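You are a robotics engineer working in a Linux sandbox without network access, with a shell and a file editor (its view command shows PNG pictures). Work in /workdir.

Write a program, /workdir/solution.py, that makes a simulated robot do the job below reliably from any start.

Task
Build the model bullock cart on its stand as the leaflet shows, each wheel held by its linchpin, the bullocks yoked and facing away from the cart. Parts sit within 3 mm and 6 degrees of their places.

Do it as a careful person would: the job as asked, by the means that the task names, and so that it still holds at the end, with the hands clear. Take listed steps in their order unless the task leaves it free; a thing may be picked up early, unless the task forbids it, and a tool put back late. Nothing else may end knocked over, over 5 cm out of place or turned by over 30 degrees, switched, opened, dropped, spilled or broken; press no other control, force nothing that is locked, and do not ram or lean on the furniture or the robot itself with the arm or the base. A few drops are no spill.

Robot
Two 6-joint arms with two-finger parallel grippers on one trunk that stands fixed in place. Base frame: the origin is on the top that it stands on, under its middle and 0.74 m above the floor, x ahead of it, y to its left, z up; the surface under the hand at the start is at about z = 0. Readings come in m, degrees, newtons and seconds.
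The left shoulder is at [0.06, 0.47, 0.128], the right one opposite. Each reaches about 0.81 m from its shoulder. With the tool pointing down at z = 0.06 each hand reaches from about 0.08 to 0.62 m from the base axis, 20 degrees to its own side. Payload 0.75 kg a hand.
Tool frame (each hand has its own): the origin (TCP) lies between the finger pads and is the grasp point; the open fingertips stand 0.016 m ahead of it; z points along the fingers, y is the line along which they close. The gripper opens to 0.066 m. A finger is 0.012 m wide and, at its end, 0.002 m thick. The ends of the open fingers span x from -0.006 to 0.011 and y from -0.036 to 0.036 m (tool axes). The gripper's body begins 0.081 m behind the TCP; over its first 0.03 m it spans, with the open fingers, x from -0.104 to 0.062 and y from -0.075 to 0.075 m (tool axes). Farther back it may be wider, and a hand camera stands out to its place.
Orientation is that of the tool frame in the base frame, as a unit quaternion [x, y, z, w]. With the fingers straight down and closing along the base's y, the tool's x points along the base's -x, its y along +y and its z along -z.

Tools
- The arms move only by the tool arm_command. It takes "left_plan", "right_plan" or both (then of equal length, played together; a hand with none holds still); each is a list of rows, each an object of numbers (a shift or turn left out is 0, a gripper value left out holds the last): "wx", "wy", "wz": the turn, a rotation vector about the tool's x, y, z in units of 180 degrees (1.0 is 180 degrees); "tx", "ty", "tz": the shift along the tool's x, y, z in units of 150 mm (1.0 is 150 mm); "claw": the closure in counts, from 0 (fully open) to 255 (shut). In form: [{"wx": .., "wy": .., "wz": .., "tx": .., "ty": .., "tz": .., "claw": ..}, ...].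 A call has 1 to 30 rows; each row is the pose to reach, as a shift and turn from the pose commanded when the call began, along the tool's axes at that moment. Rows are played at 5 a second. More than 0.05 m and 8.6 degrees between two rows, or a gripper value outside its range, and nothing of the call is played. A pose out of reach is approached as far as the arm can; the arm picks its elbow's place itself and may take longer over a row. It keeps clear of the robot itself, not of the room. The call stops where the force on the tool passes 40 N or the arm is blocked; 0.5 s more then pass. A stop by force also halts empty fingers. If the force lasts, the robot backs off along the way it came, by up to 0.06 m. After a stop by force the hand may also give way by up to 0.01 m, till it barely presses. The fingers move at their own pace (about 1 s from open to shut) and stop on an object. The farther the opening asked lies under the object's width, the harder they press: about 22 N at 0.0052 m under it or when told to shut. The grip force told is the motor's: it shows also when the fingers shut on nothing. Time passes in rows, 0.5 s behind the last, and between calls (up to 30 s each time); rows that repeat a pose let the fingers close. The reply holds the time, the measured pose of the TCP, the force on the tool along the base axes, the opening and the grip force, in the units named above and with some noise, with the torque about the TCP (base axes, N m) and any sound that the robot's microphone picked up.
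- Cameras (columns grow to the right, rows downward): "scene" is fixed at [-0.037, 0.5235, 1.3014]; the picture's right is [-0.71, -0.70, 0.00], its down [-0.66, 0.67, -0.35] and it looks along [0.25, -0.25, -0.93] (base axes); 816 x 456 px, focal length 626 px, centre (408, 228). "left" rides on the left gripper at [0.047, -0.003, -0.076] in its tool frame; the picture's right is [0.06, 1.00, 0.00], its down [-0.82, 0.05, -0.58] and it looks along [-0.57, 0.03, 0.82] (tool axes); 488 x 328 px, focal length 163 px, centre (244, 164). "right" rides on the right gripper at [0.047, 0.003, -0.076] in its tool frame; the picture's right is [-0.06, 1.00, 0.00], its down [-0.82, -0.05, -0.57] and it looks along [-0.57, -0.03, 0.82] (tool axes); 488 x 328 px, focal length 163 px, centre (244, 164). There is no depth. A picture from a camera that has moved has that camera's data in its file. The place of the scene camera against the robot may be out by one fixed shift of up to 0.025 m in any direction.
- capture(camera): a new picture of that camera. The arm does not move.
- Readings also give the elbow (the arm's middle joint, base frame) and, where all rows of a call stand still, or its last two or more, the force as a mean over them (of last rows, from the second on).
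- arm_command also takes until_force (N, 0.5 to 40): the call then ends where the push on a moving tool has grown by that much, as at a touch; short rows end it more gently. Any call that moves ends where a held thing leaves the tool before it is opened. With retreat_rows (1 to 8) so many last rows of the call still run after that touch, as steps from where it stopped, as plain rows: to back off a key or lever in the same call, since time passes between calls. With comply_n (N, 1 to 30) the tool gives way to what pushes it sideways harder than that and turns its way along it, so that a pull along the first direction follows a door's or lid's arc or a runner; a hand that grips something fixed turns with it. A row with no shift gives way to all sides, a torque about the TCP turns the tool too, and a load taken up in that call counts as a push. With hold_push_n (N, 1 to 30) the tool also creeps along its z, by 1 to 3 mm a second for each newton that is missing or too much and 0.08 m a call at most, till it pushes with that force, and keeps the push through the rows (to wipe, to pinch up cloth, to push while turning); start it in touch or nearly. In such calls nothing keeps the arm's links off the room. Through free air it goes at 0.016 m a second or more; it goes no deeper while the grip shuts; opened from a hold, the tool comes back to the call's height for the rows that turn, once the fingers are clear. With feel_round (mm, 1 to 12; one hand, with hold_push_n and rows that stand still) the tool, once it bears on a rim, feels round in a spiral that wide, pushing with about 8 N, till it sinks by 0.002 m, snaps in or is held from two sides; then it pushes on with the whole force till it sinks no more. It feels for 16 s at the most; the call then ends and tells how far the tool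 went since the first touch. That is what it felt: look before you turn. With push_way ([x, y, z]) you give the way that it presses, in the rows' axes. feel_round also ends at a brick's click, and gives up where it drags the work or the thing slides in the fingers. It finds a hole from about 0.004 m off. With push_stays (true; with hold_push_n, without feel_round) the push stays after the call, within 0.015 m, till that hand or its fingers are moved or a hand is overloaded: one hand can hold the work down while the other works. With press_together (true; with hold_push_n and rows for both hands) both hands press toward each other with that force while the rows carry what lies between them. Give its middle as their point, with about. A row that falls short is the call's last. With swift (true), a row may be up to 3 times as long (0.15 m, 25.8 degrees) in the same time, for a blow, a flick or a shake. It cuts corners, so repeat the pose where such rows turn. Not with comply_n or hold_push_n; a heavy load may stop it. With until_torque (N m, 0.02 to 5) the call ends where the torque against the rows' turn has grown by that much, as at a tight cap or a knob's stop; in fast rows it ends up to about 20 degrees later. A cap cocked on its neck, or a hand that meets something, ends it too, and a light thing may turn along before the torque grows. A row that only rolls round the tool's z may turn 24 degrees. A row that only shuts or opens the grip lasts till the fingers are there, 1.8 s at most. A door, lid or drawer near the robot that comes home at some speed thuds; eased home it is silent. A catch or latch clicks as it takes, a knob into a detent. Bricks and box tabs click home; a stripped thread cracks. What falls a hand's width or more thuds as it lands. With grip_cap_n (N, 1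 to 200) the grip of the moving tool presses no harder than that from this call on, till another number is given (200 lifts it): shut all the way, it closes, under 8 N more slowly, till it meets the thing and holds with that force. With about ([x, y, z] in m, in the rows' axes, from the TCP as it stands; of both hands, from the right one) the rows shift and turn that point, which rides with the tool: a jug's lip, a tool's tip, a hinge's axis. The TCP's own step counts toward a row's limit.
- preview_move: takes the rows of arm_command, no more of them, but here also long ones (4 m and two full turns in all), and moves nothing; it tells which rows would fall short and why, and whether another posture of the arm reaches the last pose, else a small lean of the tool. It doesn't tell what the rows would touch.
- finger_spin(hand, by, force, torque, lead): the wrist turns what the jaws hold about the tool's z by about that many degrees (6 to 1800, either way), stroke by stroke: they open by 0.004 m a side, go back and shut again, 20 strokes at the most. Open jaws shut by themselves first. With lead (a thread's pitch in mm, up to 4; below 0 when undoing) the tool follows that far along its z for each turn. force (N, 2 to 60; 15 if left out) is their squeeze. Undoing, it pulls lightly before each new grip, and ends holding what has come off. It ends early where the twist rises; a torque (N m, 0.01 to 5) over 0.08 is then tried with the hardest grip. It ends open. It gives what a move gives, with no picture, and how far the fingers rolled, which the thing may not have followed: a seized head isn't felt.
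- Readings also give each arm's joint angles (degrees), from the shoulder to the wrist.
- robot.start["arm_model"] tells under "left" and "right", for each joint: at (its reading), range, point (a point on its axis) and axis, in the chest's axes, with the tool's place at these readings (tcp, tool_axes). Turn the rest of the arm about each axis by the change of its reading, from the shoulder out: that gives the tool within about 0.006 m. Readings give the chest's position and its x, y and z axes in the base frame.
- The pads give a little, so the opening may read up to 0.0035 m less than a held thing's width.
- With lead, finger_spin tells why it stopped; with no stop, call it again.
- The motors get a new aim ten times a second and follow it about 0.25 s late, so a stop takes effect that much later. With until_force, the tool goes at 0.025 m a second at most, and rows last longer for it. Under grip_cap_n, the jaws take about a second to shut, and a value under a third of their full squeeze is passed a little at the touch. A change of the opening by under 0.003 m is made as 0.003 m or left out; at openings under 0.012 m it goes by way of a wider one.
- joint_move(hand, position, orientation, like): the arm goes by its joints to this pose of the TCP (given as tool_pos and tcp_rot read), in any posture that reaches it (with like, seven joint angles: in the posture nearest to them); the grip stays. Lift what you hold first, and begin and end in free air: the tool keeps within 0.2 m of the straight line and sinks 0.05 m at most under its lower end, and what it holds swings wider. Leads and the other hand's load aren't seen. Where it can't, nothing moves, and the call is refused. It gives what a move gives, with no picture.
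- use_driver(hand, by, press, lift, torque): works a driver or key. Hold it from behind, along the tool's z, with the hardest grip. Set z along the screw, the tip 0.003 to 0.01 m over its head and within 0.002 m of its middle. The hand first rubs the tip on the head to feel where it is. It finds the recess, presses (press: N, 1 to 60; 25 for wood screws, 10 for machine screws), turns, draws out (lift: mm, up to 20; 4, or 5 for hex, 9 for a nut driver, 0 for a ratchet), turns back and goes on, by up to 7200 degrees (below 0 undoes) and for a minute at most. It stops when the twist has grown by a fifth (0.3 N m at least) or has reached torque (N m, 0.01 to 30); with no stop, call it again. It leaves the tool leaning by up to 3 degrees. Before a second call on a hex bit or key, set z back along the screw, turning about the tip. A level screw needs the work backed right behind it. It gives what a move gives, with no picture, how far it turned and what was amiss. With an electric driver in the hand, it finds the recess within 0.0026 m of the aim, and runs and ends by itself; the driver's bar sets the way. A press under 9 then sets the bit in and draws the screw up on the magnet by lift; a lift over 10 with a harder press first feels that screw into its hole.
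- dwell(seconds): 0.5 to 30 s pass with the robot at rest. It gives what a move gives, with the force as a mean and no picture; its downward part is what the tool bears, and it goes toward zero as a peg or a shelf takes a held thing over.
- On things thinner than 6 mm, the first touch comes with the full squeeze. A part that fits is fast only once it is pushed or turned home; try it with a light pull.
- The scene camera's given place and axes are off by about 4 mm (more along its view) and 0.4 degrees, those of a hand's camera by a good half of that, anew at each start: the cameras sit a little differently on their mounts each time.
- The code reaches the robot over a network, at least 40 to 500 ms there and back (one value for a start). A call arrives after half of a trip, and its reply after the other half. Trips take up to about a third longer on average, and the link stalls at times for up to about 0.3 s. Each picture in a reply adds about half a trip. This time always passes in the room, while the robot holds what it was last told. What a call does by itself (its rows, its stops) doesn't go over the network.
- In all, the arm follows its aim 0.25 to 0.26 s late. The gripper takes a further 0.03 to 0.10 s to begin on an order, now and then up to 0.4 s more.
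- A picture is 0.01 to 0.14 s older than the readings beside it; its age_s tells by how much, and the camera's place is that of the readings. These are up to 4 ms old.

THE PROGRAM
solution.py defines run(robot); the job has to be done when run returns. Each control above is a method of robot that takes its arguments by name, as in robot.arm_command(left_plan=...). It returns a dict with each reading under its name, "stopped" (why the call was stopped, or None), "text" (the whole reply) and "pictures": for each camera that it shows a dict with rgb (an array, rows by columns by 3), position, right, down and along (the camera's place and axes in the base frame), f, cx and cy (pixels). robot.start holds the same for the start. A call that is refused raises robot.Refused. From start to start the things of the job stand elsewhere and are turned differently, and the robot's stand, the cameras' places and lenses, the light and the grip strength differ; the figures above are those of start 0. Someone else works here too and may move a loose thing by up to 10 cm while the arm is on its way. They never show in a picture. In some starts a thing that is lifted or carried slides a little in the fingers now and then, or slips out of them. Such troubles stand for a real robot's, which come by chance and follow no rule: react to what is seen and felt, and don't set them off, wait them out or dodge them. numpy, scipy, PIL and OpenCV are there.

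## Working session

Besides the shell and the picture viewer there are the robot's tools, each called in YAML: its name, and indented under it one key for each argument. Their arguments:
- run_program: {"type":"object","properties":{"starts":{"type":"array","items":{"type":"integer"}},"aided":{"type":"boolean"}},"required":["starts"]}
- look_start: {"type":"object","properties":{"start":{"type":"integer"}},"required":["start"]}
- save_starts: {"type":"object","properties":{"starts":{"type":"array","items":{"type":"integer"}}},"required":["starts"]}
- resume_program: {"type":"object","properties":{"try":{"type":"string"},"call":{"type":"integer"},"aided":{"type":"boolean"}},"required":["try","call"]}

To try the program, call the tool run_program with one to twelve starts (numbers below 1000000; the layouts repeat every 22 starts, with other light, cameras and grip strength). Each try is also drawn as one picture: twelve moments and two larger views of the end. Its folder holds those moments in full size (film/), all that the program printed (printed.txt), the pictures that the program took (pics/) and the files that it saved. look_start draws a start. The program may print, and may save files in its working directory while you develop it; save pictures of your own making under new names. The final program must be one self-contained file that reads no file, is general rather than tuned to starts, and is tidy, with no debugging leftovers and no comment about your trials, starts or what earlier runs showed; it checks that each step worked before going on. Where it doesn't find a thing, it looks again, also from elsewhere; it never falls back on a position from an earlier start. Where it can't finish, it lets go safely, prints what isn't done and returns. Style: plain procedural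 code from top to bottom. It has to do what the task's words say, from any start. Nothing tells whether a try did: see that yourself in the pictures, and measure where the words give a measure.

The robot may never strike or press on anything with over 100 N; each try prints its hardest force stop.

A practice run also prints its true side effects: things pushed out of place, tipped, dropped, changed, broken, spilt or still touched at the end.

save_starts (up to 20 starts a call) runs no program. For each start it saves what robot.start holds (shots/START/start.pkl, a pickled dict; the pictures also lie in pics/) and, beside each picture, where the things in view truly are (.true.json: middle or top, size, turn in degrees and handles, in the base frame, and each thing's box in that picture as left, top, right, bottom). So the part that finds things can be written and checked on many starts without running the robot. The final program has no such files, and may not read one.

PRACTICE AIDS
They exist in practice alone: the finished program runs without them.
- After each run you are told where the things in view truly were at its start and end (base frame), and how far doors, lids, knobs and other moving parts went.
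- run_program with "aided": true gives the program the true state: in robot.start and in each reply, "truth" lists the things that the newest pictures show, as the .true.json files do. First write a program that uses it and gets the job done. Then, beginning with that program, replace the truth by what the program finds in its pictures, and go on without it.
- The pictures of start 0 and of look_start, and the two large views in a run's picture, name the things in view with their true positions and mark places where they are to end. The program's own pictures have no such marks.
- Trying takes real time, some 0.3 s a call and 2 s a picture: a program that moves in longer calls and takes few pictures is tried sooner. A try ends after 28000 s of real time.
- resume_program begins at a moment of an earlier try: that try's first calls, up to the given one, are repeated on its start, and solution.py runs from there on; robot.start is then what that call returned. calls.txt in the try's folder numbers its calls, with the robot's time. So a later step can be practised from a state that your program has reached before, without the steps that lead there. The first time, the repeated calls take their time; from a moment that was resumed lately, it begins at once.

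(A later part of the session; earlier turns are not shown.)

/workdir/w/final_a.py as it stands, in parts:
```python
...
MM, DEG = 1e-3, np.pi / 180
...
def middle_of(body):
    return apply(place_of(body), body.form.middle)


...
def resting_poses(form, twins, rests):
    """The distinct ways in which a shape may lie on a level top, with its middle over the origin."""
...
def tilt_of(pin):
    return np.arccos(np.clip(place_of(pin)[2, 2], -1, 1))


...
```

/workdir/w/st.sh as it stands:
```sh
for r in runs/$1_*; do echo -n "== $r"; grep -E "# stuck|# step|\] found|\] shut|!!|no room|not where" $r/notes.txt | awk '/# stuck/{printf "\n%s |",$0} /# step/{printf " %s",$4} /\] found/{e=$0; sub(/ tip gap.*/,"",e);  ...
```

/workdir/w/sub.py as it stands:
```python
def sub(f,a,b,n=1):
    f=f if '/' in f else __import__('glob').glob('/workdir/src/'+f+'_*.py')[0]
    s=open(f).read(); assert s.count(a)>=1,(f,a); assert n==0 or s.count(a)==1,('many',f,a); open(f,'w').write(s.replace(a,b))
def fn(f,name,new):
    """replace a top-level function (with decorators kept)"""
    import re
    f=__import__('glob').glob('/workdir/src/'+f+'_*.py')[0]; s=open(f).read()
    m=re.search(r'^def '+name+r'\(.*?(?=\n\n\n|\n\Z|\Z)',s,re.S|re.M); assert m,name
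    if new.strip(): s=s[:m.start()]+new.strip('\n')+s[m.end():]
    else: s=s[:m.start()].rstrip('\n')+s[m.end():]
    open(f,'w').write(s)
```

run_program:
  starts: [124,146,168,190,131,153,175,118,127,111]
  aided: true

```text
start 124: the program ran to its end; ended at 417 s after 241 calls; force stops 0; side effects: none; picture: runs/112_start124/film.png
truly, at the start (base frame, m): cart stand middle [0.327, 0.197, 0.04], turned -91.0 degrees; cart wheel middle [0.393, 0.521, 0.044], turned 1.0 degrees; cart side rail middle [0.403, -0.085, 0.026], turned -88.0 degrees; cart wheel middle [0.394, 0.446, 0.044], turned 1.0 degrees; cart side rail middle [0.406, -0.14, 0.026], turned -88.0 degrees; white toy bullock middle [0.384, 0.366, 0.047], turned -89.0 degrees; black toy bullock middle [0.401, -0.025, 0.047], turned -88.0 degrees; cart bed middle [0.333, 0.037, 0.035], turned -88.0 degrees; cart yoke middle [0.254, -0.096, 0.027], turned -88.0 degrees; green peg doll middle [0.254, 0.395, 0.025], turned -89.0 degrees; cart body board middle [0.332, -0.043, 0.011], turned -88.0 degrees; green cloth middle [0.388, -0.278, 0.024], its own corners [[0.388, -0.267, 0.001], [0.304, -0.326, 0.002], [0.439, -0.246, 0.033], [0.515, -0.295, 0.001]], 17% lying open; cart leaflet middle [0.61, 0.19, 0.133], turned -90.0 degrees; cart wheel board middle [0.334, 0.445, 0.007], turned -89.0 degrees; yellow plug middle [0.259, -0.392, 0.02], turned -90.0 degrees; yellow lead middle [0.381, -0.413, 0.016]
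truly, at the end (base frame, m): cart stand middle [0.327, 0.197, 0.04], turned -91.0 degrees; cart wheel middle [0.393, 0.24, 0.057], turned -1.0 degrees; brass linchpin middle [0.236, 0.608, 0.006], turned -137.0 degrees; cart side rail middle [0.403, -0.085, 0.026], turned -88.0 degrees; cart wheel middle [0.392, 0.152, 0.057], turned 179.0 degrees; brass linchpin middle [0.223, 0.457, 0.02], turned 97.0 degrees; cart side rail middle [0.406, -0.14, 0.026], turned -88.0 degrees; white toy bullock middle [0.382, 0.369, 0.047], turned -90.0 degrees; black toy bullock middle [0.401, -0.025, 0.047], turned -88.0 degrees; cart bed middle [0.333, 0.037, 0.035], turned -88.0 degrees; cart yoke middle [0.254, -0.096, 0.027], turned -88.0 degrees; green peg doll middle [0.253, 0.398, 0.025], turned -94.0 degrees; cart wheel board middle [0.333, 0.448, 0.007], turned -90.0 degrees; yellow plug middle [0.259, -0.434, 0.02], turned -90.0 degrees; yellow plug middle [0.259, -0.392, 0.02], turned -90.0 degrees; green plug middle [0.259, -0.476, 0.02], turned -90.0 degrees

start 146: the program ran to its end; ended at 708 s after 418 calls; force stops 0; side effects: none; picture: runs/112_start146/film.png
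truly, at the start (base frame, m): cart stand middle [0.327, 0.197, 0.04], turned -91.0 degrees; cart wheel middle [0.393, 0.521, 0.044], turned 1.0 degrees; brass linchpin middle [0.237, 0.608, 0.006], turned -137.0 degrees; cart side rail middle [0.403, -0.085, 0.026], turned -88.0 degrees; cart wheel middle [0.394, 0.446, 0.044], turned 1.0 degrees; brass linchpin middle [0.218, 0.465, 0.02], turned 97.0 degrees; cart side rail middle [0.405, -0.14, 0.026], turned -88.0 degrees; white toy bullock middle [0.384, 0.366, 0.047], turned -89.0 degrees; black toy bullock middle [0.401, -0.026, 0.047], turned -88.0 degrees; cart bed middle [0.333, 0.037, 0.035], turned -88.0 degrees; cart yoke middle [0.254, -0.096, 0.027], turned -88.0 degrees; green peg doll middle [0.254, 0.394, 0.025], turned -89.0 degrees; cart body board middle [0.332, -0.043, 0.011], turned -88.0 degrees; green cloth middle [0.388, -0.278, 0.024], its own corners [[0.387, -0.268, 0.001], [0.304, -0.326, 0.002], [0.439, -0.246, 0.033], [0.515, -0.295, 0.001]], 17% lying open; yellow plug middle [0.259, -0.392, 0.02], turned -90.0 degrees; cart leaflet middle [0.61, 0.19, 0.133], turned -90.0 degrees
truly, at the end (base frame, m): cart stand middle [0.327, 0.197, 0.04], turned -91.0 degrees; cart wheel middle [0.392, 0.151, 0.057], turned -1.0 degrees; brass linchpin middle [0.258, 0.67, 0.006], turned 75.0 degrees; cart side rail middle [0.403, -0.085, 0.026], turned -88.0 degrees; cart wheel middle [0.393, 0.241, 0.057], turned 0.0 degrees; brass linchpin middle [0.25, 0.553, 0.02], turned 86.0 degrees; cart side rail middle [0.405, -0.14, 0.026], turned -88.0 degrees; white toy bullock middle [0.378, 0.372, 0.047], turned -103.0 degrees; black toy bullock middle [0.401, -0.026, 0.047], turned -88.0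 degrees; cart bed middle [0.333, 0.037, 0.035], turned -88.0 degrees; cart yoke middle [0.254, -0.096, 0.027], turned -88.0 degrees; green peg doll middle [0.259, 0.433, 0.025], turned -115.0 degrees; cart wheel board middle [0.349, 0.462, 0.007], turned -104.0 degrees; white plug middle [0.259, 0.704, 0.02], turned -90.0 degrees; yellow plug middle [0.259, -0.434, 0.02], turned -90.0 degrees; white plug middle [0.259, 0.746, 0.02], turned -90.0 degrees

start 168: the program ran to its end; ended at 515 s after 282 calls; force stops 0; side effects: none; picture: runs/112_start168/film.png
truly, at the start (base frame, m): cart stand middle [0.327, 0.197, 0.04], turned -91.0 degrees; cart wheel middle [0.393, 0.521, 0.044], turned 1.0 degrees; brass linchpin middle [0.236, 0.608, 0.006], turned -137.0 degrees; cart side rail middle [0.403, -0.085, 0.026], turned -88.0 degrees; cart wheel middle [0.394, 0.446, 0.044], turned 1.0 degrees; brass linchpin middle [0.217, 0.465, 0.02], turned 97.0 degrees; cart side rail middle [0.406, -0.14, 0.026], turned -88.0 degrees; white toy bullock middle [0.384, 0.366, 0.047], turned -89.0 degrees; black toy bullock middle [0.401, -0.025, 0.047], turned -88.0 degrees; cart bed middle [0.333, 0.037, 0.035], turned -88.0 degrees; cart yoke middle [0.254, -0.096, 0.027], turned -88.0 degrees; green peg doll middle [0.254, 0.395, 0.025], turned -89.0 degrees; cart body board middle [0.332, -0.043, 0.011], turned -88.0 degrees; green cloth middle [0.388, -0.278, 0.024], its own corners [[0.388, -0.267, 0.001], [0.304, -0.326, 0.002], [0.439, -0.246, 0.033], [0.515, -0.295, 0.001]], 17% lying open; cart leaflet middle [0.61, 0.19, 0.133], turned -90.0 degrees; cart wheel board middle [0.334, 0.445, 0.007], turned -89.0 degrees
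truly, at the end (base frame, m): cart stand middle [0.327, 0.197, 0.04], turned -91.0 degrees; cart wheel middle [0.392, 0.152, 0.057], turned 178.0 degrees; brass linchpin middle [0.236, 0.608, 0.006], turned -137.0 degrees; cart side rail middle [0.403, -0.085, 0.026], turned -88.0 degrees; cart wheel middle [0.393, 0.241, 0.057], turned -1.0 degrees; brass linchpin middle [0.234, 0.486, 0.019], turned 86.0 degrees; cart side rail middle [0.406, -0.14, 0.026], turned -88.0 degrees; white toy bullock middle [0.387, 0.377, 0.047], turned -93.0 degrees; black toy bullock middle [0.401, -0.025, 0.047], turned -88.0 degrees; cart bed middle [0.333, 0.037, 0.035], turned -88.0 degrees; cart yoke middle [0.254, -0.096, 0.027], turned -88.0 degrees; green peg doll middle [0.26, 0.413, 0.025], turned -82.0 degrees; cart wheel board middle [0.342, 0.458, 0.007], turned -93.0 degrees; yellow plug middle [0.259, -0.434, 0.02], turned -90.0 degrees; yellow plug middle [0.259, -0.392, 0.02], turned -90.0 degrees; green plug middle [0.259, -0.476, 0.02], turned -90.0 degrees

start 190: the program ran to its end; ended at 597 s after 338 calls; force stops 0; side effects: none; picture: runs/112_start190/film.png
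truly, at the start (base frame, m): cart stand middle [0.327, 0.197, 0.04], turned -91.0 degrees; cart wheel middle [0.393, 0.521, 0.044], turned 1.0 degrees; brass linchpin middle [0.236, 0.608, 0.006], turned -137.0 degrees; cart side rail middle [0.403, -0.085, 0.026], turned -88.0 degrees; cart wheel middle [0.394, 0.446, 0.044], turned 1.0 degrees; brass linchpin middle [0.217, 0.465, 0.02], turned 97.0 degrees; cart side rail middle [0.406, -0.14, 0.026], turned -88.0 degrees; white toy bullock middle [0.384, 0.366, 0.047], turned -89.0 degrees; black toy bullock middle [0.401, -0.025, 0.047], turned -88.0 degrees; cart bed middle [0.333, 0.037, 0.035], turned -88.0 degrees; cart yoke middle [0.254, -0.096, 0.027], turned -88.0 degrees; green peg doll middle [0.254, 0.395, 0.025], turned -89.0 degrees; cart body board middle [0.332, -0.043, 0.011], turned -88.0 degrees; cart leaflet middle [0.61, 0.19, 0.133], turned -90.0 degrees; green cloth middle [0.388, -0.278, 0.024], its own corners [[0.388, -0.267, 0.001], [0.304, -0.326, 0.002], [0.439, -0.246, 0.033], [0.515, -0.295, 0.001]], 17% lying open; cart wheel board middle [0.334, 0.445, 0.007], turned -89.0 degrees
truly, at the end (base frame, m): cart stand middle [0.327, 0.197, 0.04], turned -91.0 degrees; cart wheel middle [0.392, 0.151, 0.057], turned -5.0 degrees; brass linchpin middle [0.391, 0.137, 0.068], turned 133.0 degrees; cart side rail middle [0.403, -0.085, 0.026], turned -88.0 degrees; cart wheel middle [0.393, 0.241, 0.057], turned 179.0 degrees; brass linchpin middle [0.223, 0.461, 0.02], turned 76.0 degrees; cart side rail middle [0.406, -0.14, 0.026], turned -88.0 degrees; white toy bullock middle [0.395, 0.37, 0.047], turned -86.0 degrees; black toy bullock middle [0.401, -0.025, 0.047],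 turned -88.0 degrees; cart bed middle [0.333, 0.037, 0.035], turned -88.0 degrees; cart yoke middle [0.254, -0.096, 0.027], turned -88.0 degrees; green peg doll middle [0.264, 0.391, 0.025], turned -74.0 degrees; cart wheel board middle [0.341, 0.446, 0.007], turned -86.0 degrees; yellow plug middle [0.259, -0.434, 0.02], turned -90.0 degrees; yellow plug middle [0.259, -0.392, 0.02], turned -90.0 degrees; green plug middle [0.259, -0.476, 0.02], turned -90.0 degrees

start 131: the program ran to its end; ended at 898 s after 517 calls; force stops 0; side effects: none; picture: runs/112_start131/film.png
truly, at the start (base frame, m): cart stand middle [0.306, 0.183, 0.04], turned -90.0 degrees; cart wheel middle [0.405, 0.525, 0.044], turned 0.0 degrees; brass linchpin middle [0.221, 0.52, 0.02], turned 51.0 degrees; cart side rail middle [0.377, -0.122, 0.026], turned -92.0 degrees; cart wheel middle [0.405, 0.45, 0.044], turned 0.0 degrees; brass linchpin middle [0.193, 0.476, 0.006], turned -12.0 degrees; cart side rail middle [0.374, -0.177, 0.026], turned -92.0 degrees; white toy bullock middle [0.394, 0.37, 0.047], turned -90.0 degrees; black toy bullock middle [0.378, -0.062, 0.047], turned -92.0 degrees; cart bed middle [0.316, 0.006, 0.035], turned -92.0 degrees; cart yoke middle [0.227, -0.12, 0.027], turned -92.0 degrees; green peg doll middle [0.251, 0.627, 0.021], turned -111.0 degrees; cart body board middle [0.308, -0.074, 0.011], turned -92.0 degrees; green cloth middle [0.388, -0.278, 0.024], its own corners [[0.387, -0.268, 0.001], [0.304, -0.326, 0.002], [0.439, -0.246, 0.033], [0.515, -0.295, 0.001]], 17% lying open; yellow plug middle [0.259, -0.392, 0.02], turned -90.0 degrees; cart leaflet middle [0.606, 0.209, 0.133], turned -90.0 degrees
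truly, at the end (base frame, m): cart stand middle [0.306, 0.183, 0.04], turned -90.0 degrees; cart wheel middle [0.371, 0.227, 0.057], turned 0.0 degrees; brass linchpin middle [0.116, 0.582, 0.006], turned 168.0 degrees; cart side rail middle [0.377, -0.122, 0.026], turned -92.0 degrees; cart wheel middle [0.371, 0.138, 0.057], turned -180.0 degrees; brass linchpin middle [0.37, 0.123, 0.068], turned 44.0 degrees; cart side rail middle [0.374, -0.177, 0.026], turned -92.0 degrees; white toy bullock middle [0.403, 0.37, 0.047], turned -91.0 degrees; black toy bullock middle [0.378, -0.062, 0.047], turned -92.0 degrees; cart bed middle [0.316, 0.006, 0.035], turned -92.0 degrees; cart yoke middle [0.227, -0.12, 0.027], turned -92.0 degrees; green peg doll middle [0.251, 0.627, 0.021], turned -111.0 degrees; white plug middle [0.259, 0.704, 0.02], turned -90.0 degrees; yellow plug middle [0.259, -0.434, 0.02], turned -90.0 degrees; white plug middle [0.259, 0.746, 0.02], turned -90.0 degrees; yellow plug middle [0.259, -0.392, 0.02], turned -90.0 degrees

start 153: the program ran to its end; ended at 624 s after 340 calls; force stops 0; side effects: none; picture: runs/112_start153/film.png
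truly, at the start (base frame, m): cart stand middle [0.306, 0.183, 0.04], turned -90.0 degrees; cart wheel middle [0.405, 0.525, 0.044], turned 0.0 degrees; brass linchpin middle [0.221, 0.52, 0.02], turned 51.0 degrees; cart side rail middle [0.377, -0.122, 0.026], turned -92.0 degrees; cart wheel middle [0.405, 0.45, 0.044], turned 0.0 degrees; brass linchpin middle [0.193, 0.476, 0.006], turned -12.0 degrees; cart side rail middle [0.374, -0.177, 0.026], turned -92.0 degrees; white toy bullock middle [0.394, 0.37, 0.047], turned -90.0 degrees; black toy bullock middle [0.378, -0.062, 0.047], turned -92.0 degrees; cart bed middle [0.316, 0.006, 0.035], turned -92.0 degrees; cart yoke middle [0.227, -0.12, 0.027], turned -92.0 degrees; green peg doll middle [0.251, 0.627, 0.021], turned -111.0 degrees; cart body board middle [0.308, -0.074, 0.011], turned -92.0 degrees; green cloth middle [0.388, -0.278, 0.024], its own corners [[0.387, -0.268, 0.001], [0.304, -0.326, 0.002], [0.439, -0.246, 0.033], [0.515, -0.295, 0.001]], 17% lying open; cart leaflet middle [0.606, 0.209, 0.133], turned -90.0 degrees; yellow plug middle [0.259, -0.392, 0.02], turned -90.0 degrees
truly, at the end (base frame, m): cart stand middle [0.306, 0.183, 0.04], turned -90.0 degrees; cart wheel middle [0.371, 0.227, 0.057], turned 0.0 degrees; brass linchpin middle [0.226, 0.537, 0.02], turned -64.0 degrees; cart side rail middle [0.377, -0.122, 0.026], turned -92.0 degrees; cart wheel middle [0.371, 0.138, 0.057], turned 0.0 degrees; brass linchpin middle [0.193, 0.476, 0.006], turned -12.0 degrees; cart side rail middle [0.374, -0.177, 0.026], turned -92.0 degrees; white toy bullock middle [0.396, 0.369, 0.047], turned -91.0 degrees; black toy bullock middle [0.378, -0.062, 0.047], turned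 -92.0 degrees; cart bed middle [0.316, 0.006, 0.035], turned -92.0 degrees; cart yoke middle [0.227, -0.12, 0.027], turned -92.0 degrees; green peg doll middle [0.251, 0.627, 0.021], turned -111.0 degrees; cart wheel board middle [0.348, 0.448, 0.007], turned -91.0 degrees; white plug middle [0.259, 0.704, 0.02], turned -90.0 degrees; yellow plug middle [0.259, -0.434, 0.02], turned -90.0 degrees; yellow plug middle [0.259, -0.392, 0.02], turned -90.0 degrees

start 175: the program ran to its end; ended at 1041 s after 539 calls; force stops 1, the hardest at 40 N; side effects: none; picture: runs/112_start175/film.png
truly, at the start (base frame, m): cart stand middle [0.306, 0.183, 0.04], turned -90.0 degrees; cart wheel middle [0.405, 0.525, 0.044], turned 0.0 degrees; brass linchpin middle [0.221, 0.52, 0.02], turned 51.0 degrees; cart side rail middle [0.377, -0.121, 0.026], turned -92.0 degrees; cart wheel middle [0.405, 0.45, 0.044], turned 0.0 degrees; brass linchpin middle [0.193, 0.476, 0.006], turned -12.0 degrees; cart side rail middle [0.374, -0.176, 0.026], turned -92.0 degrees; white toy bullock middle [0.394, 0.37, 0.047], turned -90.0 degrees; black toy bullock middle [0.378, -0.062, 0.047], turned -92.0 degrees; cart bed middle [0.316, 0.006, 0.035], turned -92.0 degrees; cart yoke middle [0.227, -0.12, 0.027], turned -92.0 degrees; green peg doll middle [0.251, 0.627, 0.021], turned -111.0 degrees; cart body board middle [0.309, -0.074, 0.011], turned -92.0 degrees; green cloth middle [0.388, -0.278, 0.024], its own corners [[0.388, -0.267, 0.001], [0.304, -0.326, 0.002], [0.439, -0.246, 0.033], [0.515, -0.295, 0.001]], 17% lying open; cart leaflet middle [0.605, 0.209, 0.133], turned -90.0 degrees; yellow plug middle [0.259, -0.392, 0.02], turned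 -90.0 degrees
truly, at the end (base frame, m): cart stand middle [0.306, 0.183, 0.04], turned -90.0 degrees; cart wheel middle [0.371, 0.138, 0.057], turned 0.0 degrees; brass linchpin middle [0.248, 0.529, 0.02], turned 69.0 degrees; cart side rail middle [0.377, -0.121, 0.026], turned -92.0 degrees; cart wheel middle [0.371, 0.227, 0.057], turned -180.0 degrees; cart side rail middle [0.374, -0.176, 0.026], turned -92.0 degrees; white toy bullock middle [0.406, 0.371, 0.047], turned -93.0 degrees; black toy bullock middle [0.378, -0.062, 0.047], turned -92.0 degrees; cart bed middle [0.316, 0.006, 0.035], turned -92.0 degrees; cart yoke middle [0.227, -0.12, 0.027], turned -92.0 degrees; green peg doll middle [0.251, 0.627, 0.021], turned -111.0 degrees; cart wheel board middle [0.362, 0.452, 0.007], turned -93.0 degrees; yellow plug middle [0.259, -0.434, 0.02], turned -90.0 degrees; yellow plug middle [0.259, -0.392, 0.02], turned -90.0 degrees; green plug middle [0.259, -0.476, 0.02], turned -90.0 degrees; green plug middle [0.259, -0.518, 0.02], turned -90.0 degrees

start 118: the program ran to its end; ended at 329 s after 156 calls; force stops 0; side effects: none; picture: runs/112_start118/film.png
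truly, at the start (base frame, m): cart stand middle [0.313, 0.203, 0.04], turned -95.0 degrees; cart wheel middle [0.397, 0.523, 0.044], turned 1.0 degrees; brass linchpin middle [0.31, 0.524, 0.02], turned -15.0 degrees; cart side rail middle [0.4, -0.09, 0.026], turned -84.0 degrees; cart wheel middle [0.399, 0.448, 0.044], turned 1.0 degrees; brass linchpin middle [0.258, 0.465, 0.023], turned -89.0 degrees; cart side rail middle [0.406, -0.144, 0.026], turned -84.0 degrees; white toy bullock middle [0.39, 0.368, 0.047], turned -89.0 degrees; black toy bullock middle [0.393, -0.03, 0.047], turned -84.0 degrees; cart bed middle [0.322, 0.028, 0.035], turned -84.0 degrees; cart yoke middle [0.252, -0.11, 0.027], turned -84.0 degrees; green peg doll middle [0.382, 0.611, 0.021], turned -102.0 degrees; cart body board middle [0.326, -0.052, 0.011], turned -84.0 degrees; green cloth middle [0.388, -0.278, 0.024], its own corners [[0.387, -0.268, 0.001], [0.304, -0.326, 0.002], [0.439, -0.246, 0.033], [0.515, -0.295, 0.001]], 17% lying open; cart leaflet middle [0.603, 0.14, 0.133], turned -90.0 degrees; yellow plug middle [0.259, -0.392, 0.02], turned -90.0 degrees
truly, at the end (base frame, m): cart stand middle [0.313, 0.203, 0.04], turned -95.0 degrees; cart wheel middle [0.373, 0.153, 0.057], turned -5.0 degrees; brass linchpin middle [0.315, 0.516, 0.02], turned -5.0 degrees; cart side rail middle [0.4, -0.09, 0.026], turned -84.0 degrees; cart wheel middle [0.382, 0.241, 0.057], turned 176.0 degrees; brass linchpin middle [0.261, 0.457, 0.023], turned -89.0 degrees; cart side rail middle [0.406, -0.144, 0.026], turned -84.0 degrees; white toy bullock middle [0.394, 0.36, 0.047], turned -89.0 degrees; black toy bullock middle [0.393, -0.03, 0.047], turned -84.0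 degrees; cart bed middle [0.322, 0.028, 0.035], turned -84.0 degrees; cart yoke middle [0.252, -0.11, 0.027], turned -84.0 degrees; green peg doll middle [0.382, 0.611, 0.021], turned -102.0 degrees; cart wheel board middle [0.342, 0.438, 0.007], turned -89.0 degrees; yellow plug middle [0.259, -0.434, 0.02], turned -90.0 degrees; yellow plug middle [0.259, -0.392, 0.02], turned -90.0 degrees; green plug middle [0.259, -0.476, 0.02], turned -90.0 degrees

start 127: the program ran to its end; ended at 567 s after 312 calls; force stops 0; side effects: none; picture: runs/112_start127/film.png
truly, at the start (base frame, m): cart stand middle [0.333, 0.206, 0.04], turned -90.0 degrees; cart wheel middle [0.373, 0.515, 0.044], turned -3.0 degrees; brass linchpin middle [0.206, 0.532, 0.02], turned -178.0 degrees; cart side rail middle [0.4, -0.084, 0.026], turned -93.0 degrees; cart wheel middle [0.369, 0.44, 0.044], turned -3.0 degrees; brass linchpin middle [0.245, 0.397, 0.02], turned 134.0 degrees; cart side rail middle [0.397, -0.139, 0.026], turned -93.0 degrees; white toy bullock middle [0.354, 0.361, 0.047], turned -93.0 degrees; black toy bullock middle [0.402, -0.024, 0.047], turned -93.0 degrees; cart bed middle [0.341, 0.045, 0.035], turned -93.0 degrees; cart yoke middle [0.25, -0.08, 0.027], turned -93.0 degrees; green peg doll middle [0.363, 0.65, 0.021], turned -80.0 degrees; cart body board middle [0.332, -0.035, 0.011], turned -93.0 degrees; cart leaflet middle [0.603, 0.253, 0.133], turned -89.0 degrees; green cloth middle [0.388, -0.278, 0.024], its own corners [[0.388, -0.267, 0.001], [0.304, -0.326, 0.002], [0.439, -0.246, 0.033], [0.515, -0.295, 0.001]], 17% lying open; cart wheel board middle [0.309, 0.444, 0.007], turned -94.0 degrees
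truly, at the end (base frame, m): cart stand middle [0.333, 0.206, 0.04], turned -90.0 degrees; cart wheel middle [0.397, 0.253, 0.057], turned 177.0 degrees; brass linchpin middle [0.229, 0.537, 0.02], turned -89.0 degrees; cart side rail middle [0.4, -0.084, 0.026], turned -93.0 degrees; cart wheel middle [0.398, 0.162, 0.057], turned -180.0 degrees; brass linchpin middle [0.398, 0.147, 0.068], turned -133.0 degrees; cart side rail middle [0.397, -0.139, 0.026], turned -93.0 degrees; white toy bullock middle [0.351, 0.363, 0.047], turned -96.0 degrees; black toy bullock middle [0.402, -0.024, 0.047], turned -93.0 degrees; cart bed middle [0.341, 0.045, 0.035], turned -93.0 degrees; cart yoke middle [0.25, -0.08, 0.027], turned -93.0 degrees; cart wheel board middle [0.31, 0.447, 0.007], turned -95.0 degrees; yellow plug middle [0.259, -0.434, 0.02], turned -90.0 degrees; yellow plug middle [0.259, -0.392, 0.02], turned -90.0 degrees; white plug middle [0.259, 0.704, 0.02], turned -90.0 degrees; green plug middle [0.259, -0.476, 0.02], turned -90.0 degrees

start 111: the program ran to its end; ended at 475 s after 231 calls; force stops 0; side effects: none; picture: runs/112_start111/film.png
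truly, at the start (base frame, m): cart stand middle [0.306, 0.19, 0.04], turned -95.0 degrees; cart wheel middle [0.405, 0.525, 0.044], turned 0.0 degrees; brass linchpin middle [0.215, 0.528, 0.023], turned -164.0 degrees; cart side rail middle [0.396, -0.107, 0.026], turned -94.0 degrees; cart wheel middle [0.405, 0.45, 0.044], turned 0.0 degrees; brass linchpin middle [0.194, 0.403, 0.006], turned -180.0 degrees; cart side rail middle [0.392, -0.162, 0.026], turned -94.0 degrees; white toy bullock middle [0.394, 0.37, 0.047], turned -90.0 degrees; black toy bullock middle [0.399, -0.047, 0.047], turned -94.0 degrees; cart bed middle [0.339, 0.022, 0.035], turned -94.0 degrees; cart yoke middle [0.246, -0.102, 0.027], turned -94.0 degrees; green peg doll middle [0.219, 0.593, 0.021], turned -124.0 degrees; cart body board middle [0.329, -0.058, 0.011], turned -94.0 degrees; green cloth middle [0.388, -0.278, 0.024], its own corners [[0.387, -0.268, 0.001], [0.304, -0.326, 0.002], [0.439, -0.246, 0.033], [0.515, -0.295, 0.001]], 17% lying open; cart leaflet middle [0.603, 0.222, 0.133], turned -92.0 degrees; yellow plug middle [0.259, -0.392, 0.02], turned -90.0 degrees
truly, at the end (base frame, m): cart stand middle [0.306, 0.19, 0.04], turned -95.0 degrees; cart wheel middle [0.375, 0.229, 0.057], turned 175.0 degrees; brass linchpin middle [0.42, 0.436, 0.015], turned -112.0 degrees; cart side rail middle [0.396, -0.107, 0.026], turned -94.0 degrees; cart wheel middle [0.367, 0.14, 0.057], turned -5.0 degrees; brass linchpin middle [0.188, 0.403, 0.006], turned -180.0 degrees; cart side rail middle [0.392, -0.162, 0.026], turned -94.0 degrees; white toy bullock middle [0.387, 0.36, 0.047], turned -95.0 degrees; black toy bullock middle [0.399, -0.047, 0.047],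 turned -94.0 degrees; cart bed middle [0.339, 0.022, 0.035], turned -94.0 degrees; cart yoke middle [0.246, -0.102, 0.027], turned -94.0 degrees; green peg doll middle [0.219, 0.594, 0.021], turned -125.0 degrees; cart wheel board middle [0.344, 0.444, 0.007], turned -95.0 degrees; yellow plug middle [0.259, -0.434, 0.02], turned -90.0 degrees; yellow plug middle [0.259, -0.392, 0.02], turned -90.0 degrees; green plug middle [0.259, -0.476, 0.02], turned -90.0 degrees
```

```bash
cd /workdir; sh w/st.sh 112
```

```text
== runs/112_start111
[140] # stuck [-130.05   77.96    3.96] 0.41 | roll_over -> est 26.70 pin [218 531  20] t26 B [345 451   7] -91
[162] # stuck [-135.76   77.73    3.74] 26.26 | draw_out PLUCK -> est 89.60 pin [420 436  15] t59 B [344 444   7] -95
[231] CHECKPOINT 231 left linchpin real 1437
[231] END real 1437 cpu 245 rss 309 MB
== runs/112_start118
[138] # stuck [-25.36  76.94   0.93] 3.77 | roll_over -> est 1.40 pin [315 516  20] t0 B [342 438   7] -89
[156] CHECKPOINT 156 left linchpin real 1408
[156] END real 1408 cpu 269 rss 301 MB
== runs/112_start124
[139] # stuck [-115.84   21.79    1.05] 0.75 | roll_over -> est 27.00 pin [220 471  20] t31 B [333 449   7] -90
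[160] # stuck [-121.52   21.46    5.45] 27.37 | draw_out -> est 40.00 pin [222 476  20] t47 B [333 452   7] -91
[207] # stuck [-122.88   21.64    4.64] 43.74 | press_flat -> est 89.60 pin [223 457  20] t90 B [333 448   7] -90
[241] CHECKPOINT 241 left linchpin real 1517
[241] END real 1517 cpu 284 rss 311 MB
== runs/112_start127
[197] # stuck [109.   -81.48   0.92] 0.16 | roll_over -> est 26.90 pin [208 531  20] t31 B [310 443   7] -94
[217] # stuck [116.82 -82.     4.5 ] 33.03 | draw_out -> est 27.90 pin [213 538  22] t26 B [310 447   7] -95
[267] # stuck [114.01 -82.05   6.94] 27.49 | draw_out -> est 90.50 pin [229 537  20] t90 B [310 447   7] -95
[312] CHECKPOINT 312 right linchpin real 1629
[312] END real 1629 cpu 309 rss 326 MB
== runs/112_start131
[302] # stuck [-124.09   69.77    1.52] 0.31 | roll_over -> est 25.00 pin [232 521  20] t23 B [356 451   7] -90
[321] # stuck [-131.81   70.23    3.44] 24.83 | draw_out -> est 16.90 pin [232 521  20] t27 B [356 451   7] -90
[367] # stuck [-128.19   69.      2.85] 17.02 | draw_out -> est 26.80 pin [231 521  20] t26 B [356 451   7] -90
[409] # stuck [-133.33   70.21    3.04] 26.92 | draw_out -> est 25.10 pin [230 521  20] t26 B [356 451   7] -90
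[452] # stuck [-133.65   70.25    3.45] 25.54 | tip_further -> est 49.30 pin [233 523  20] t50 B [356 451   7] -91
[479] # stuck [-138.21   70.16    6.28] 49.81 | press_flat ([510] !! arm_command None t: 889.4 left hand out of reach, a) -> est 91.00 pin [116 582   6] t90 B
[516] CHECKPOINT 516 right linchpin real 1856
[516] END real 1856 cpu 352 rss 344 MB
== runs/112_start146
[130] # stuck [-115.3    20.79    1.34] 0.41 | roll_over -> est 27.80 pin [220 461  20] t29 B [336 443   7] -88
[150] # stuck [-123.68   21.85    3.69] 29.85 | draw_out -> est 39.00 pin [222 463  20] t38 B [336 444   7] -89
[196] # stuck [-125.11   21.5     5.57] 38.85 | draw_out -> est 38.30 pin [224 466  20] t38 B [335 446   7] -89
[241] # stuck [-123.08   21.57    4.66] 38.92 | draw_out -> est 35.40 pin [223 468  20] t33 B [335 447   7] -89
[285] # stuck [-122.12   21.45    4.06] 34.74 | tip_further -> est 49.90 pin [226 467  20] t54 B [336 447   7] -89
[311] # stuck [-124.04   21.14    6.18] 50.85 | press_flat -> est 57.30 pin [234 496  19] t60 B [343 457   7] -99
[348] # stuck [-129.98   21.66    8.97] 60.56 | press_flat -> est 58.30 pin [246 512  19] t59 B [349 464   7] -104
[383] # stuck [-127.47   20.99    9.77] 58.62 | press_flat -> est 89.70 pin [250 553  20] t90 B [349 462   7] -104
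[418] CHECKPOINT 418 left linchpin real 1775
[418] END real 1775 cpu 302 rss 334 MB
== runs/112_start153
[129] # stuck [-124.05   70.11    0.91] 0.49 | roll_over -> est 25.10 pin [224 519  20] t22 B [348 449   7] -90
[148] # stuck [-131.38   70.74    3.38] 24.40 | draw_out -> est 15.60 pin [224 519  20] t27 B [348 449   7] -90
[194] # stuck [-127.52   70.98    0.11] 17.52 | draw_out -> est 15.70 pin [223 519  20] t26 B [348 449   7] -90
[236] # stuck [-130.76   69.88    3.42] 22.11 | draw_out -> est 37.80 pin [223 519  20] t26 B [348 449   7] -90
[280] # stuck [-133.43   69.91    2.8 ] 28.05 | tip_further -> est 56.60 pin [226 522  20] t53 B [347 450   7] -91
[307] # stuck [-137.67   69.89    8.7 ] 56.47 | press_flat -> est 90.90 pin [226 537  20] t90 B [348 448   7] -91
[340] CHECKPOINT 340 left linchpin real 1548
[340] END real 1548 cpu 258 rss 327 MB
== runs/112_start168
[137] # stuck [-115.65   21.63    1.21] 0.56 | roll_over -> est 17.10 pin [219 469  20] t23 B [335 448   7] -90
[158] # stuck [-121.26   22.9     3.67] 21.99 | draw_out -> est 27.90 pin [219 470  20] t32 B [335 448   7] -90
[205] # stuck [-124.26   21.39    4.63] 30.57 | draw_out -> est 38.20 pin [221 470  20] t39 B [335 448   7] -90
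[247] # stuck [-126.13   21.61    4.61] 40.31 | press_flat -> est 90.10 pin [234 486  19] t62 B [342 458   7] -93
[282] CHECKPOINT 282 left linchpin real 1560
[282] END real 1560 cpu 275 rss 321 MB
== runs/112_start175
[280] # stuck [-123.64   69.53    0.23] 0.63 | roll_over -> est 23.90 pin [231 520  20] t22 B [356 450   7] -90
[301] # stuck [-131.5    70.54    3.69] 23.10 | draw_out -> est 28.40 pin [231 520  20] t26 B [356 450   7] -90
[357] # stuck [-133.86   70.      3.75] 27.61 | draw_out -> est 16.50 pin [230 520  20] t27 B [356 450   7] -90
[400] # stuck [-134.2    70.09    2.68] 27.93 | draw_out -> est 36.40 pin [229 520  20] t27 B [356 450   7] -90
[443] # stuck [-136.34   69.67    2.28] 31.64 | tip_further -> est 43.80 pin [232 518  20] t53 B [356 448   7] -90
[471] # stuck [-136.9    69.9     7.12] 47.93 | press_flat ([492] !! arm_command stopped in row 2 (left hand): the force) -> est 38.40 pin [245 524  19] t65 B [362 450   7] -92
[506] # stuck [-128.61   71.32   -1.86] 39.71 | press_flat -> est 90.50 pin [248 529  20] t90 B [362 452   7] -93
[539] CHECKPOINT 539 right linchpin real 1972
[539] END real 1972 cpu 408 rss 348 MB
== runs/112_start190
[192] # stuck [-115.72   21.75    0.58] 0.22 | roll_over -> est 30.40 pin [222 463  20] t32 B [336 444   7] -89
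[211] # stuck [-123.41   21.98    5.52] 31.28 | draw_out -> est 39.20 pin [222 469  20] t41 B [336 447   7] -90
[260] # stuck [-125.21   21.76    5.56] 39.83 | draw_out -> est 39.30 pin [223 471  20] t44 B [335 449   7] -90
[305] # stuck [-124.08   21.93    6.54] 40.15 | press_flat -> est 88.80 pin [223 461  20] t90 B [341 446   7] -86
[338] CHECKPOINT 338 right linchpin real 1664
[338] END real 1664 cpu 303 rss 328 MB
```

```bash
cd /workdir; python3 - <<'EOF'
import sys; sys.path.insert(0,'w')
from sub import sub, fn
fn('p8y','next_step','''
def next_step(pin, board):
    """A pin that leans is drawn out, unless that takes too long or the board creeps away under it meanwhile."""
    if tilt_of(pin) < 13 * DEG:
        return roll_over
    if tilt_of(pin) > 40 * DEG:
        return press_flat
    pin.trail.append(middle_of(board)[:2])
    return draw_out if len(pin.trail) < 19 and norm(pin.trail[-1] - pin.trail[0]) < 8 * MM else tip_further
''')
sub('p8y','''    if not pin.efforts:
        pin.remedies = itertools.cycle([draw_out] * 3 + [tip_further, press_flat])
    pin.efforts += 1
    if pin.efforts > 30:''','''    pin.efforts += 1
    if pin.efforts > 32:''')
sub('p8y','next_step(pin)(pin, board)','next_step(pin, board)(pin, board)')
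sub('p6','    body.rests = resting_poses(form, body.twins, rests)\n','    body.rests, body.trail = resting_poses(form, body.twins, rests), []\n')
EOF
grep -n "def middle_of" -A3 src/*.py; grep -n "\btrail\b" src/*.py | cut -c1-150; python3 w/build.py; diff w/final_a.py solution.py; awk 'length>120' solution.py | wc -l; python3 -c "import solution; print('ok')"; grep -n -i "# dev\|note(\|probe(\|checkpoint(\|open(\|truth" solution.py | head; cp solution.py w/final_b.py; rm -rf w/src_c16; cp -r src w/src_c16
```

```text
src/p6_looking.py:67:def middle_of(body):
src/p6_looking.py-68-    return apply(place_of(body), body.form.middle)
src/p6_looking.py-69-
src/p6_looking.py-70-
src/p6_looking.py:37:    body.rests, body.trail = resting_poses(form, body.twins, rests), []
src/p8y_stuck.py:180:    pin.trail.append(middle_of(board)[:2])
src/p8y_stuck.py:181:    return draw_out if len(pin.trail) < 19 and norm(pin.trail[-1] - pin.trail[0]) < 8 * MM else tip_further
unused []
2592 lines
1119c1119
<     body.rests = resting_poses(form, body.twins, rests)
---
>     body.rests, body.trail = resting_poses(form, body.twins, rests), []
2322c2322
< # plucked, or it topples further, and can be pressed flat.
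---
> # plucked, or it is tipped further, and can be pressed flat.
2465a2466,2473
> def tip_further(pin, board):
>     """Presses a little on the head of a leaning pin. Pressed flat in one go, it would shoot off."""
>     arm = hover_at(pin, board, fingers_at((10, 1.2 * (-1) ** pin.efforts, 27), Y), 3 * MM)
>     bear_down(arm, foot_of(pin, board)[:3, :3] @ (2 * MM, 0, -6 * MM), 15)
>     set_gap(arm, 20 * MM)
>     shift(arm, 35 * MM * Z)
> 
> 
2473a2482,2491
> def next_step(pin, board):
>     """A pin that leans is drawn out, unless that takes too long or the board creeps away under it meanwhile."""
>     if tilt_of(pin) < 13 * DEG:
>         return roll_over
>     if tilt_of(pin) > 40 * DEG:
>         return press_flat
>     pin.trail.append(middle_of(board)[:2])
>     return draw_out if len(pin.trail) < 19 and norm(pin.trail[-1] - pin.trail[0]) < 8 * MM else tip_further
> 
> 
2477c2495
<     if pin.efforts > 25:
---
>     if pin.efforts > 32:
2487c2505
<         (roll_over if tilt_of(pin) < 13 * DEG else draw_out if tilt_of(pin) < 40 * DEG else press_flat)(pin, board)
---
>         next_step(pin, board)(pin, board)
2558a2577
>         build()
2560d2578
<             build()
2563a2582
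>             build()
0
ok
```

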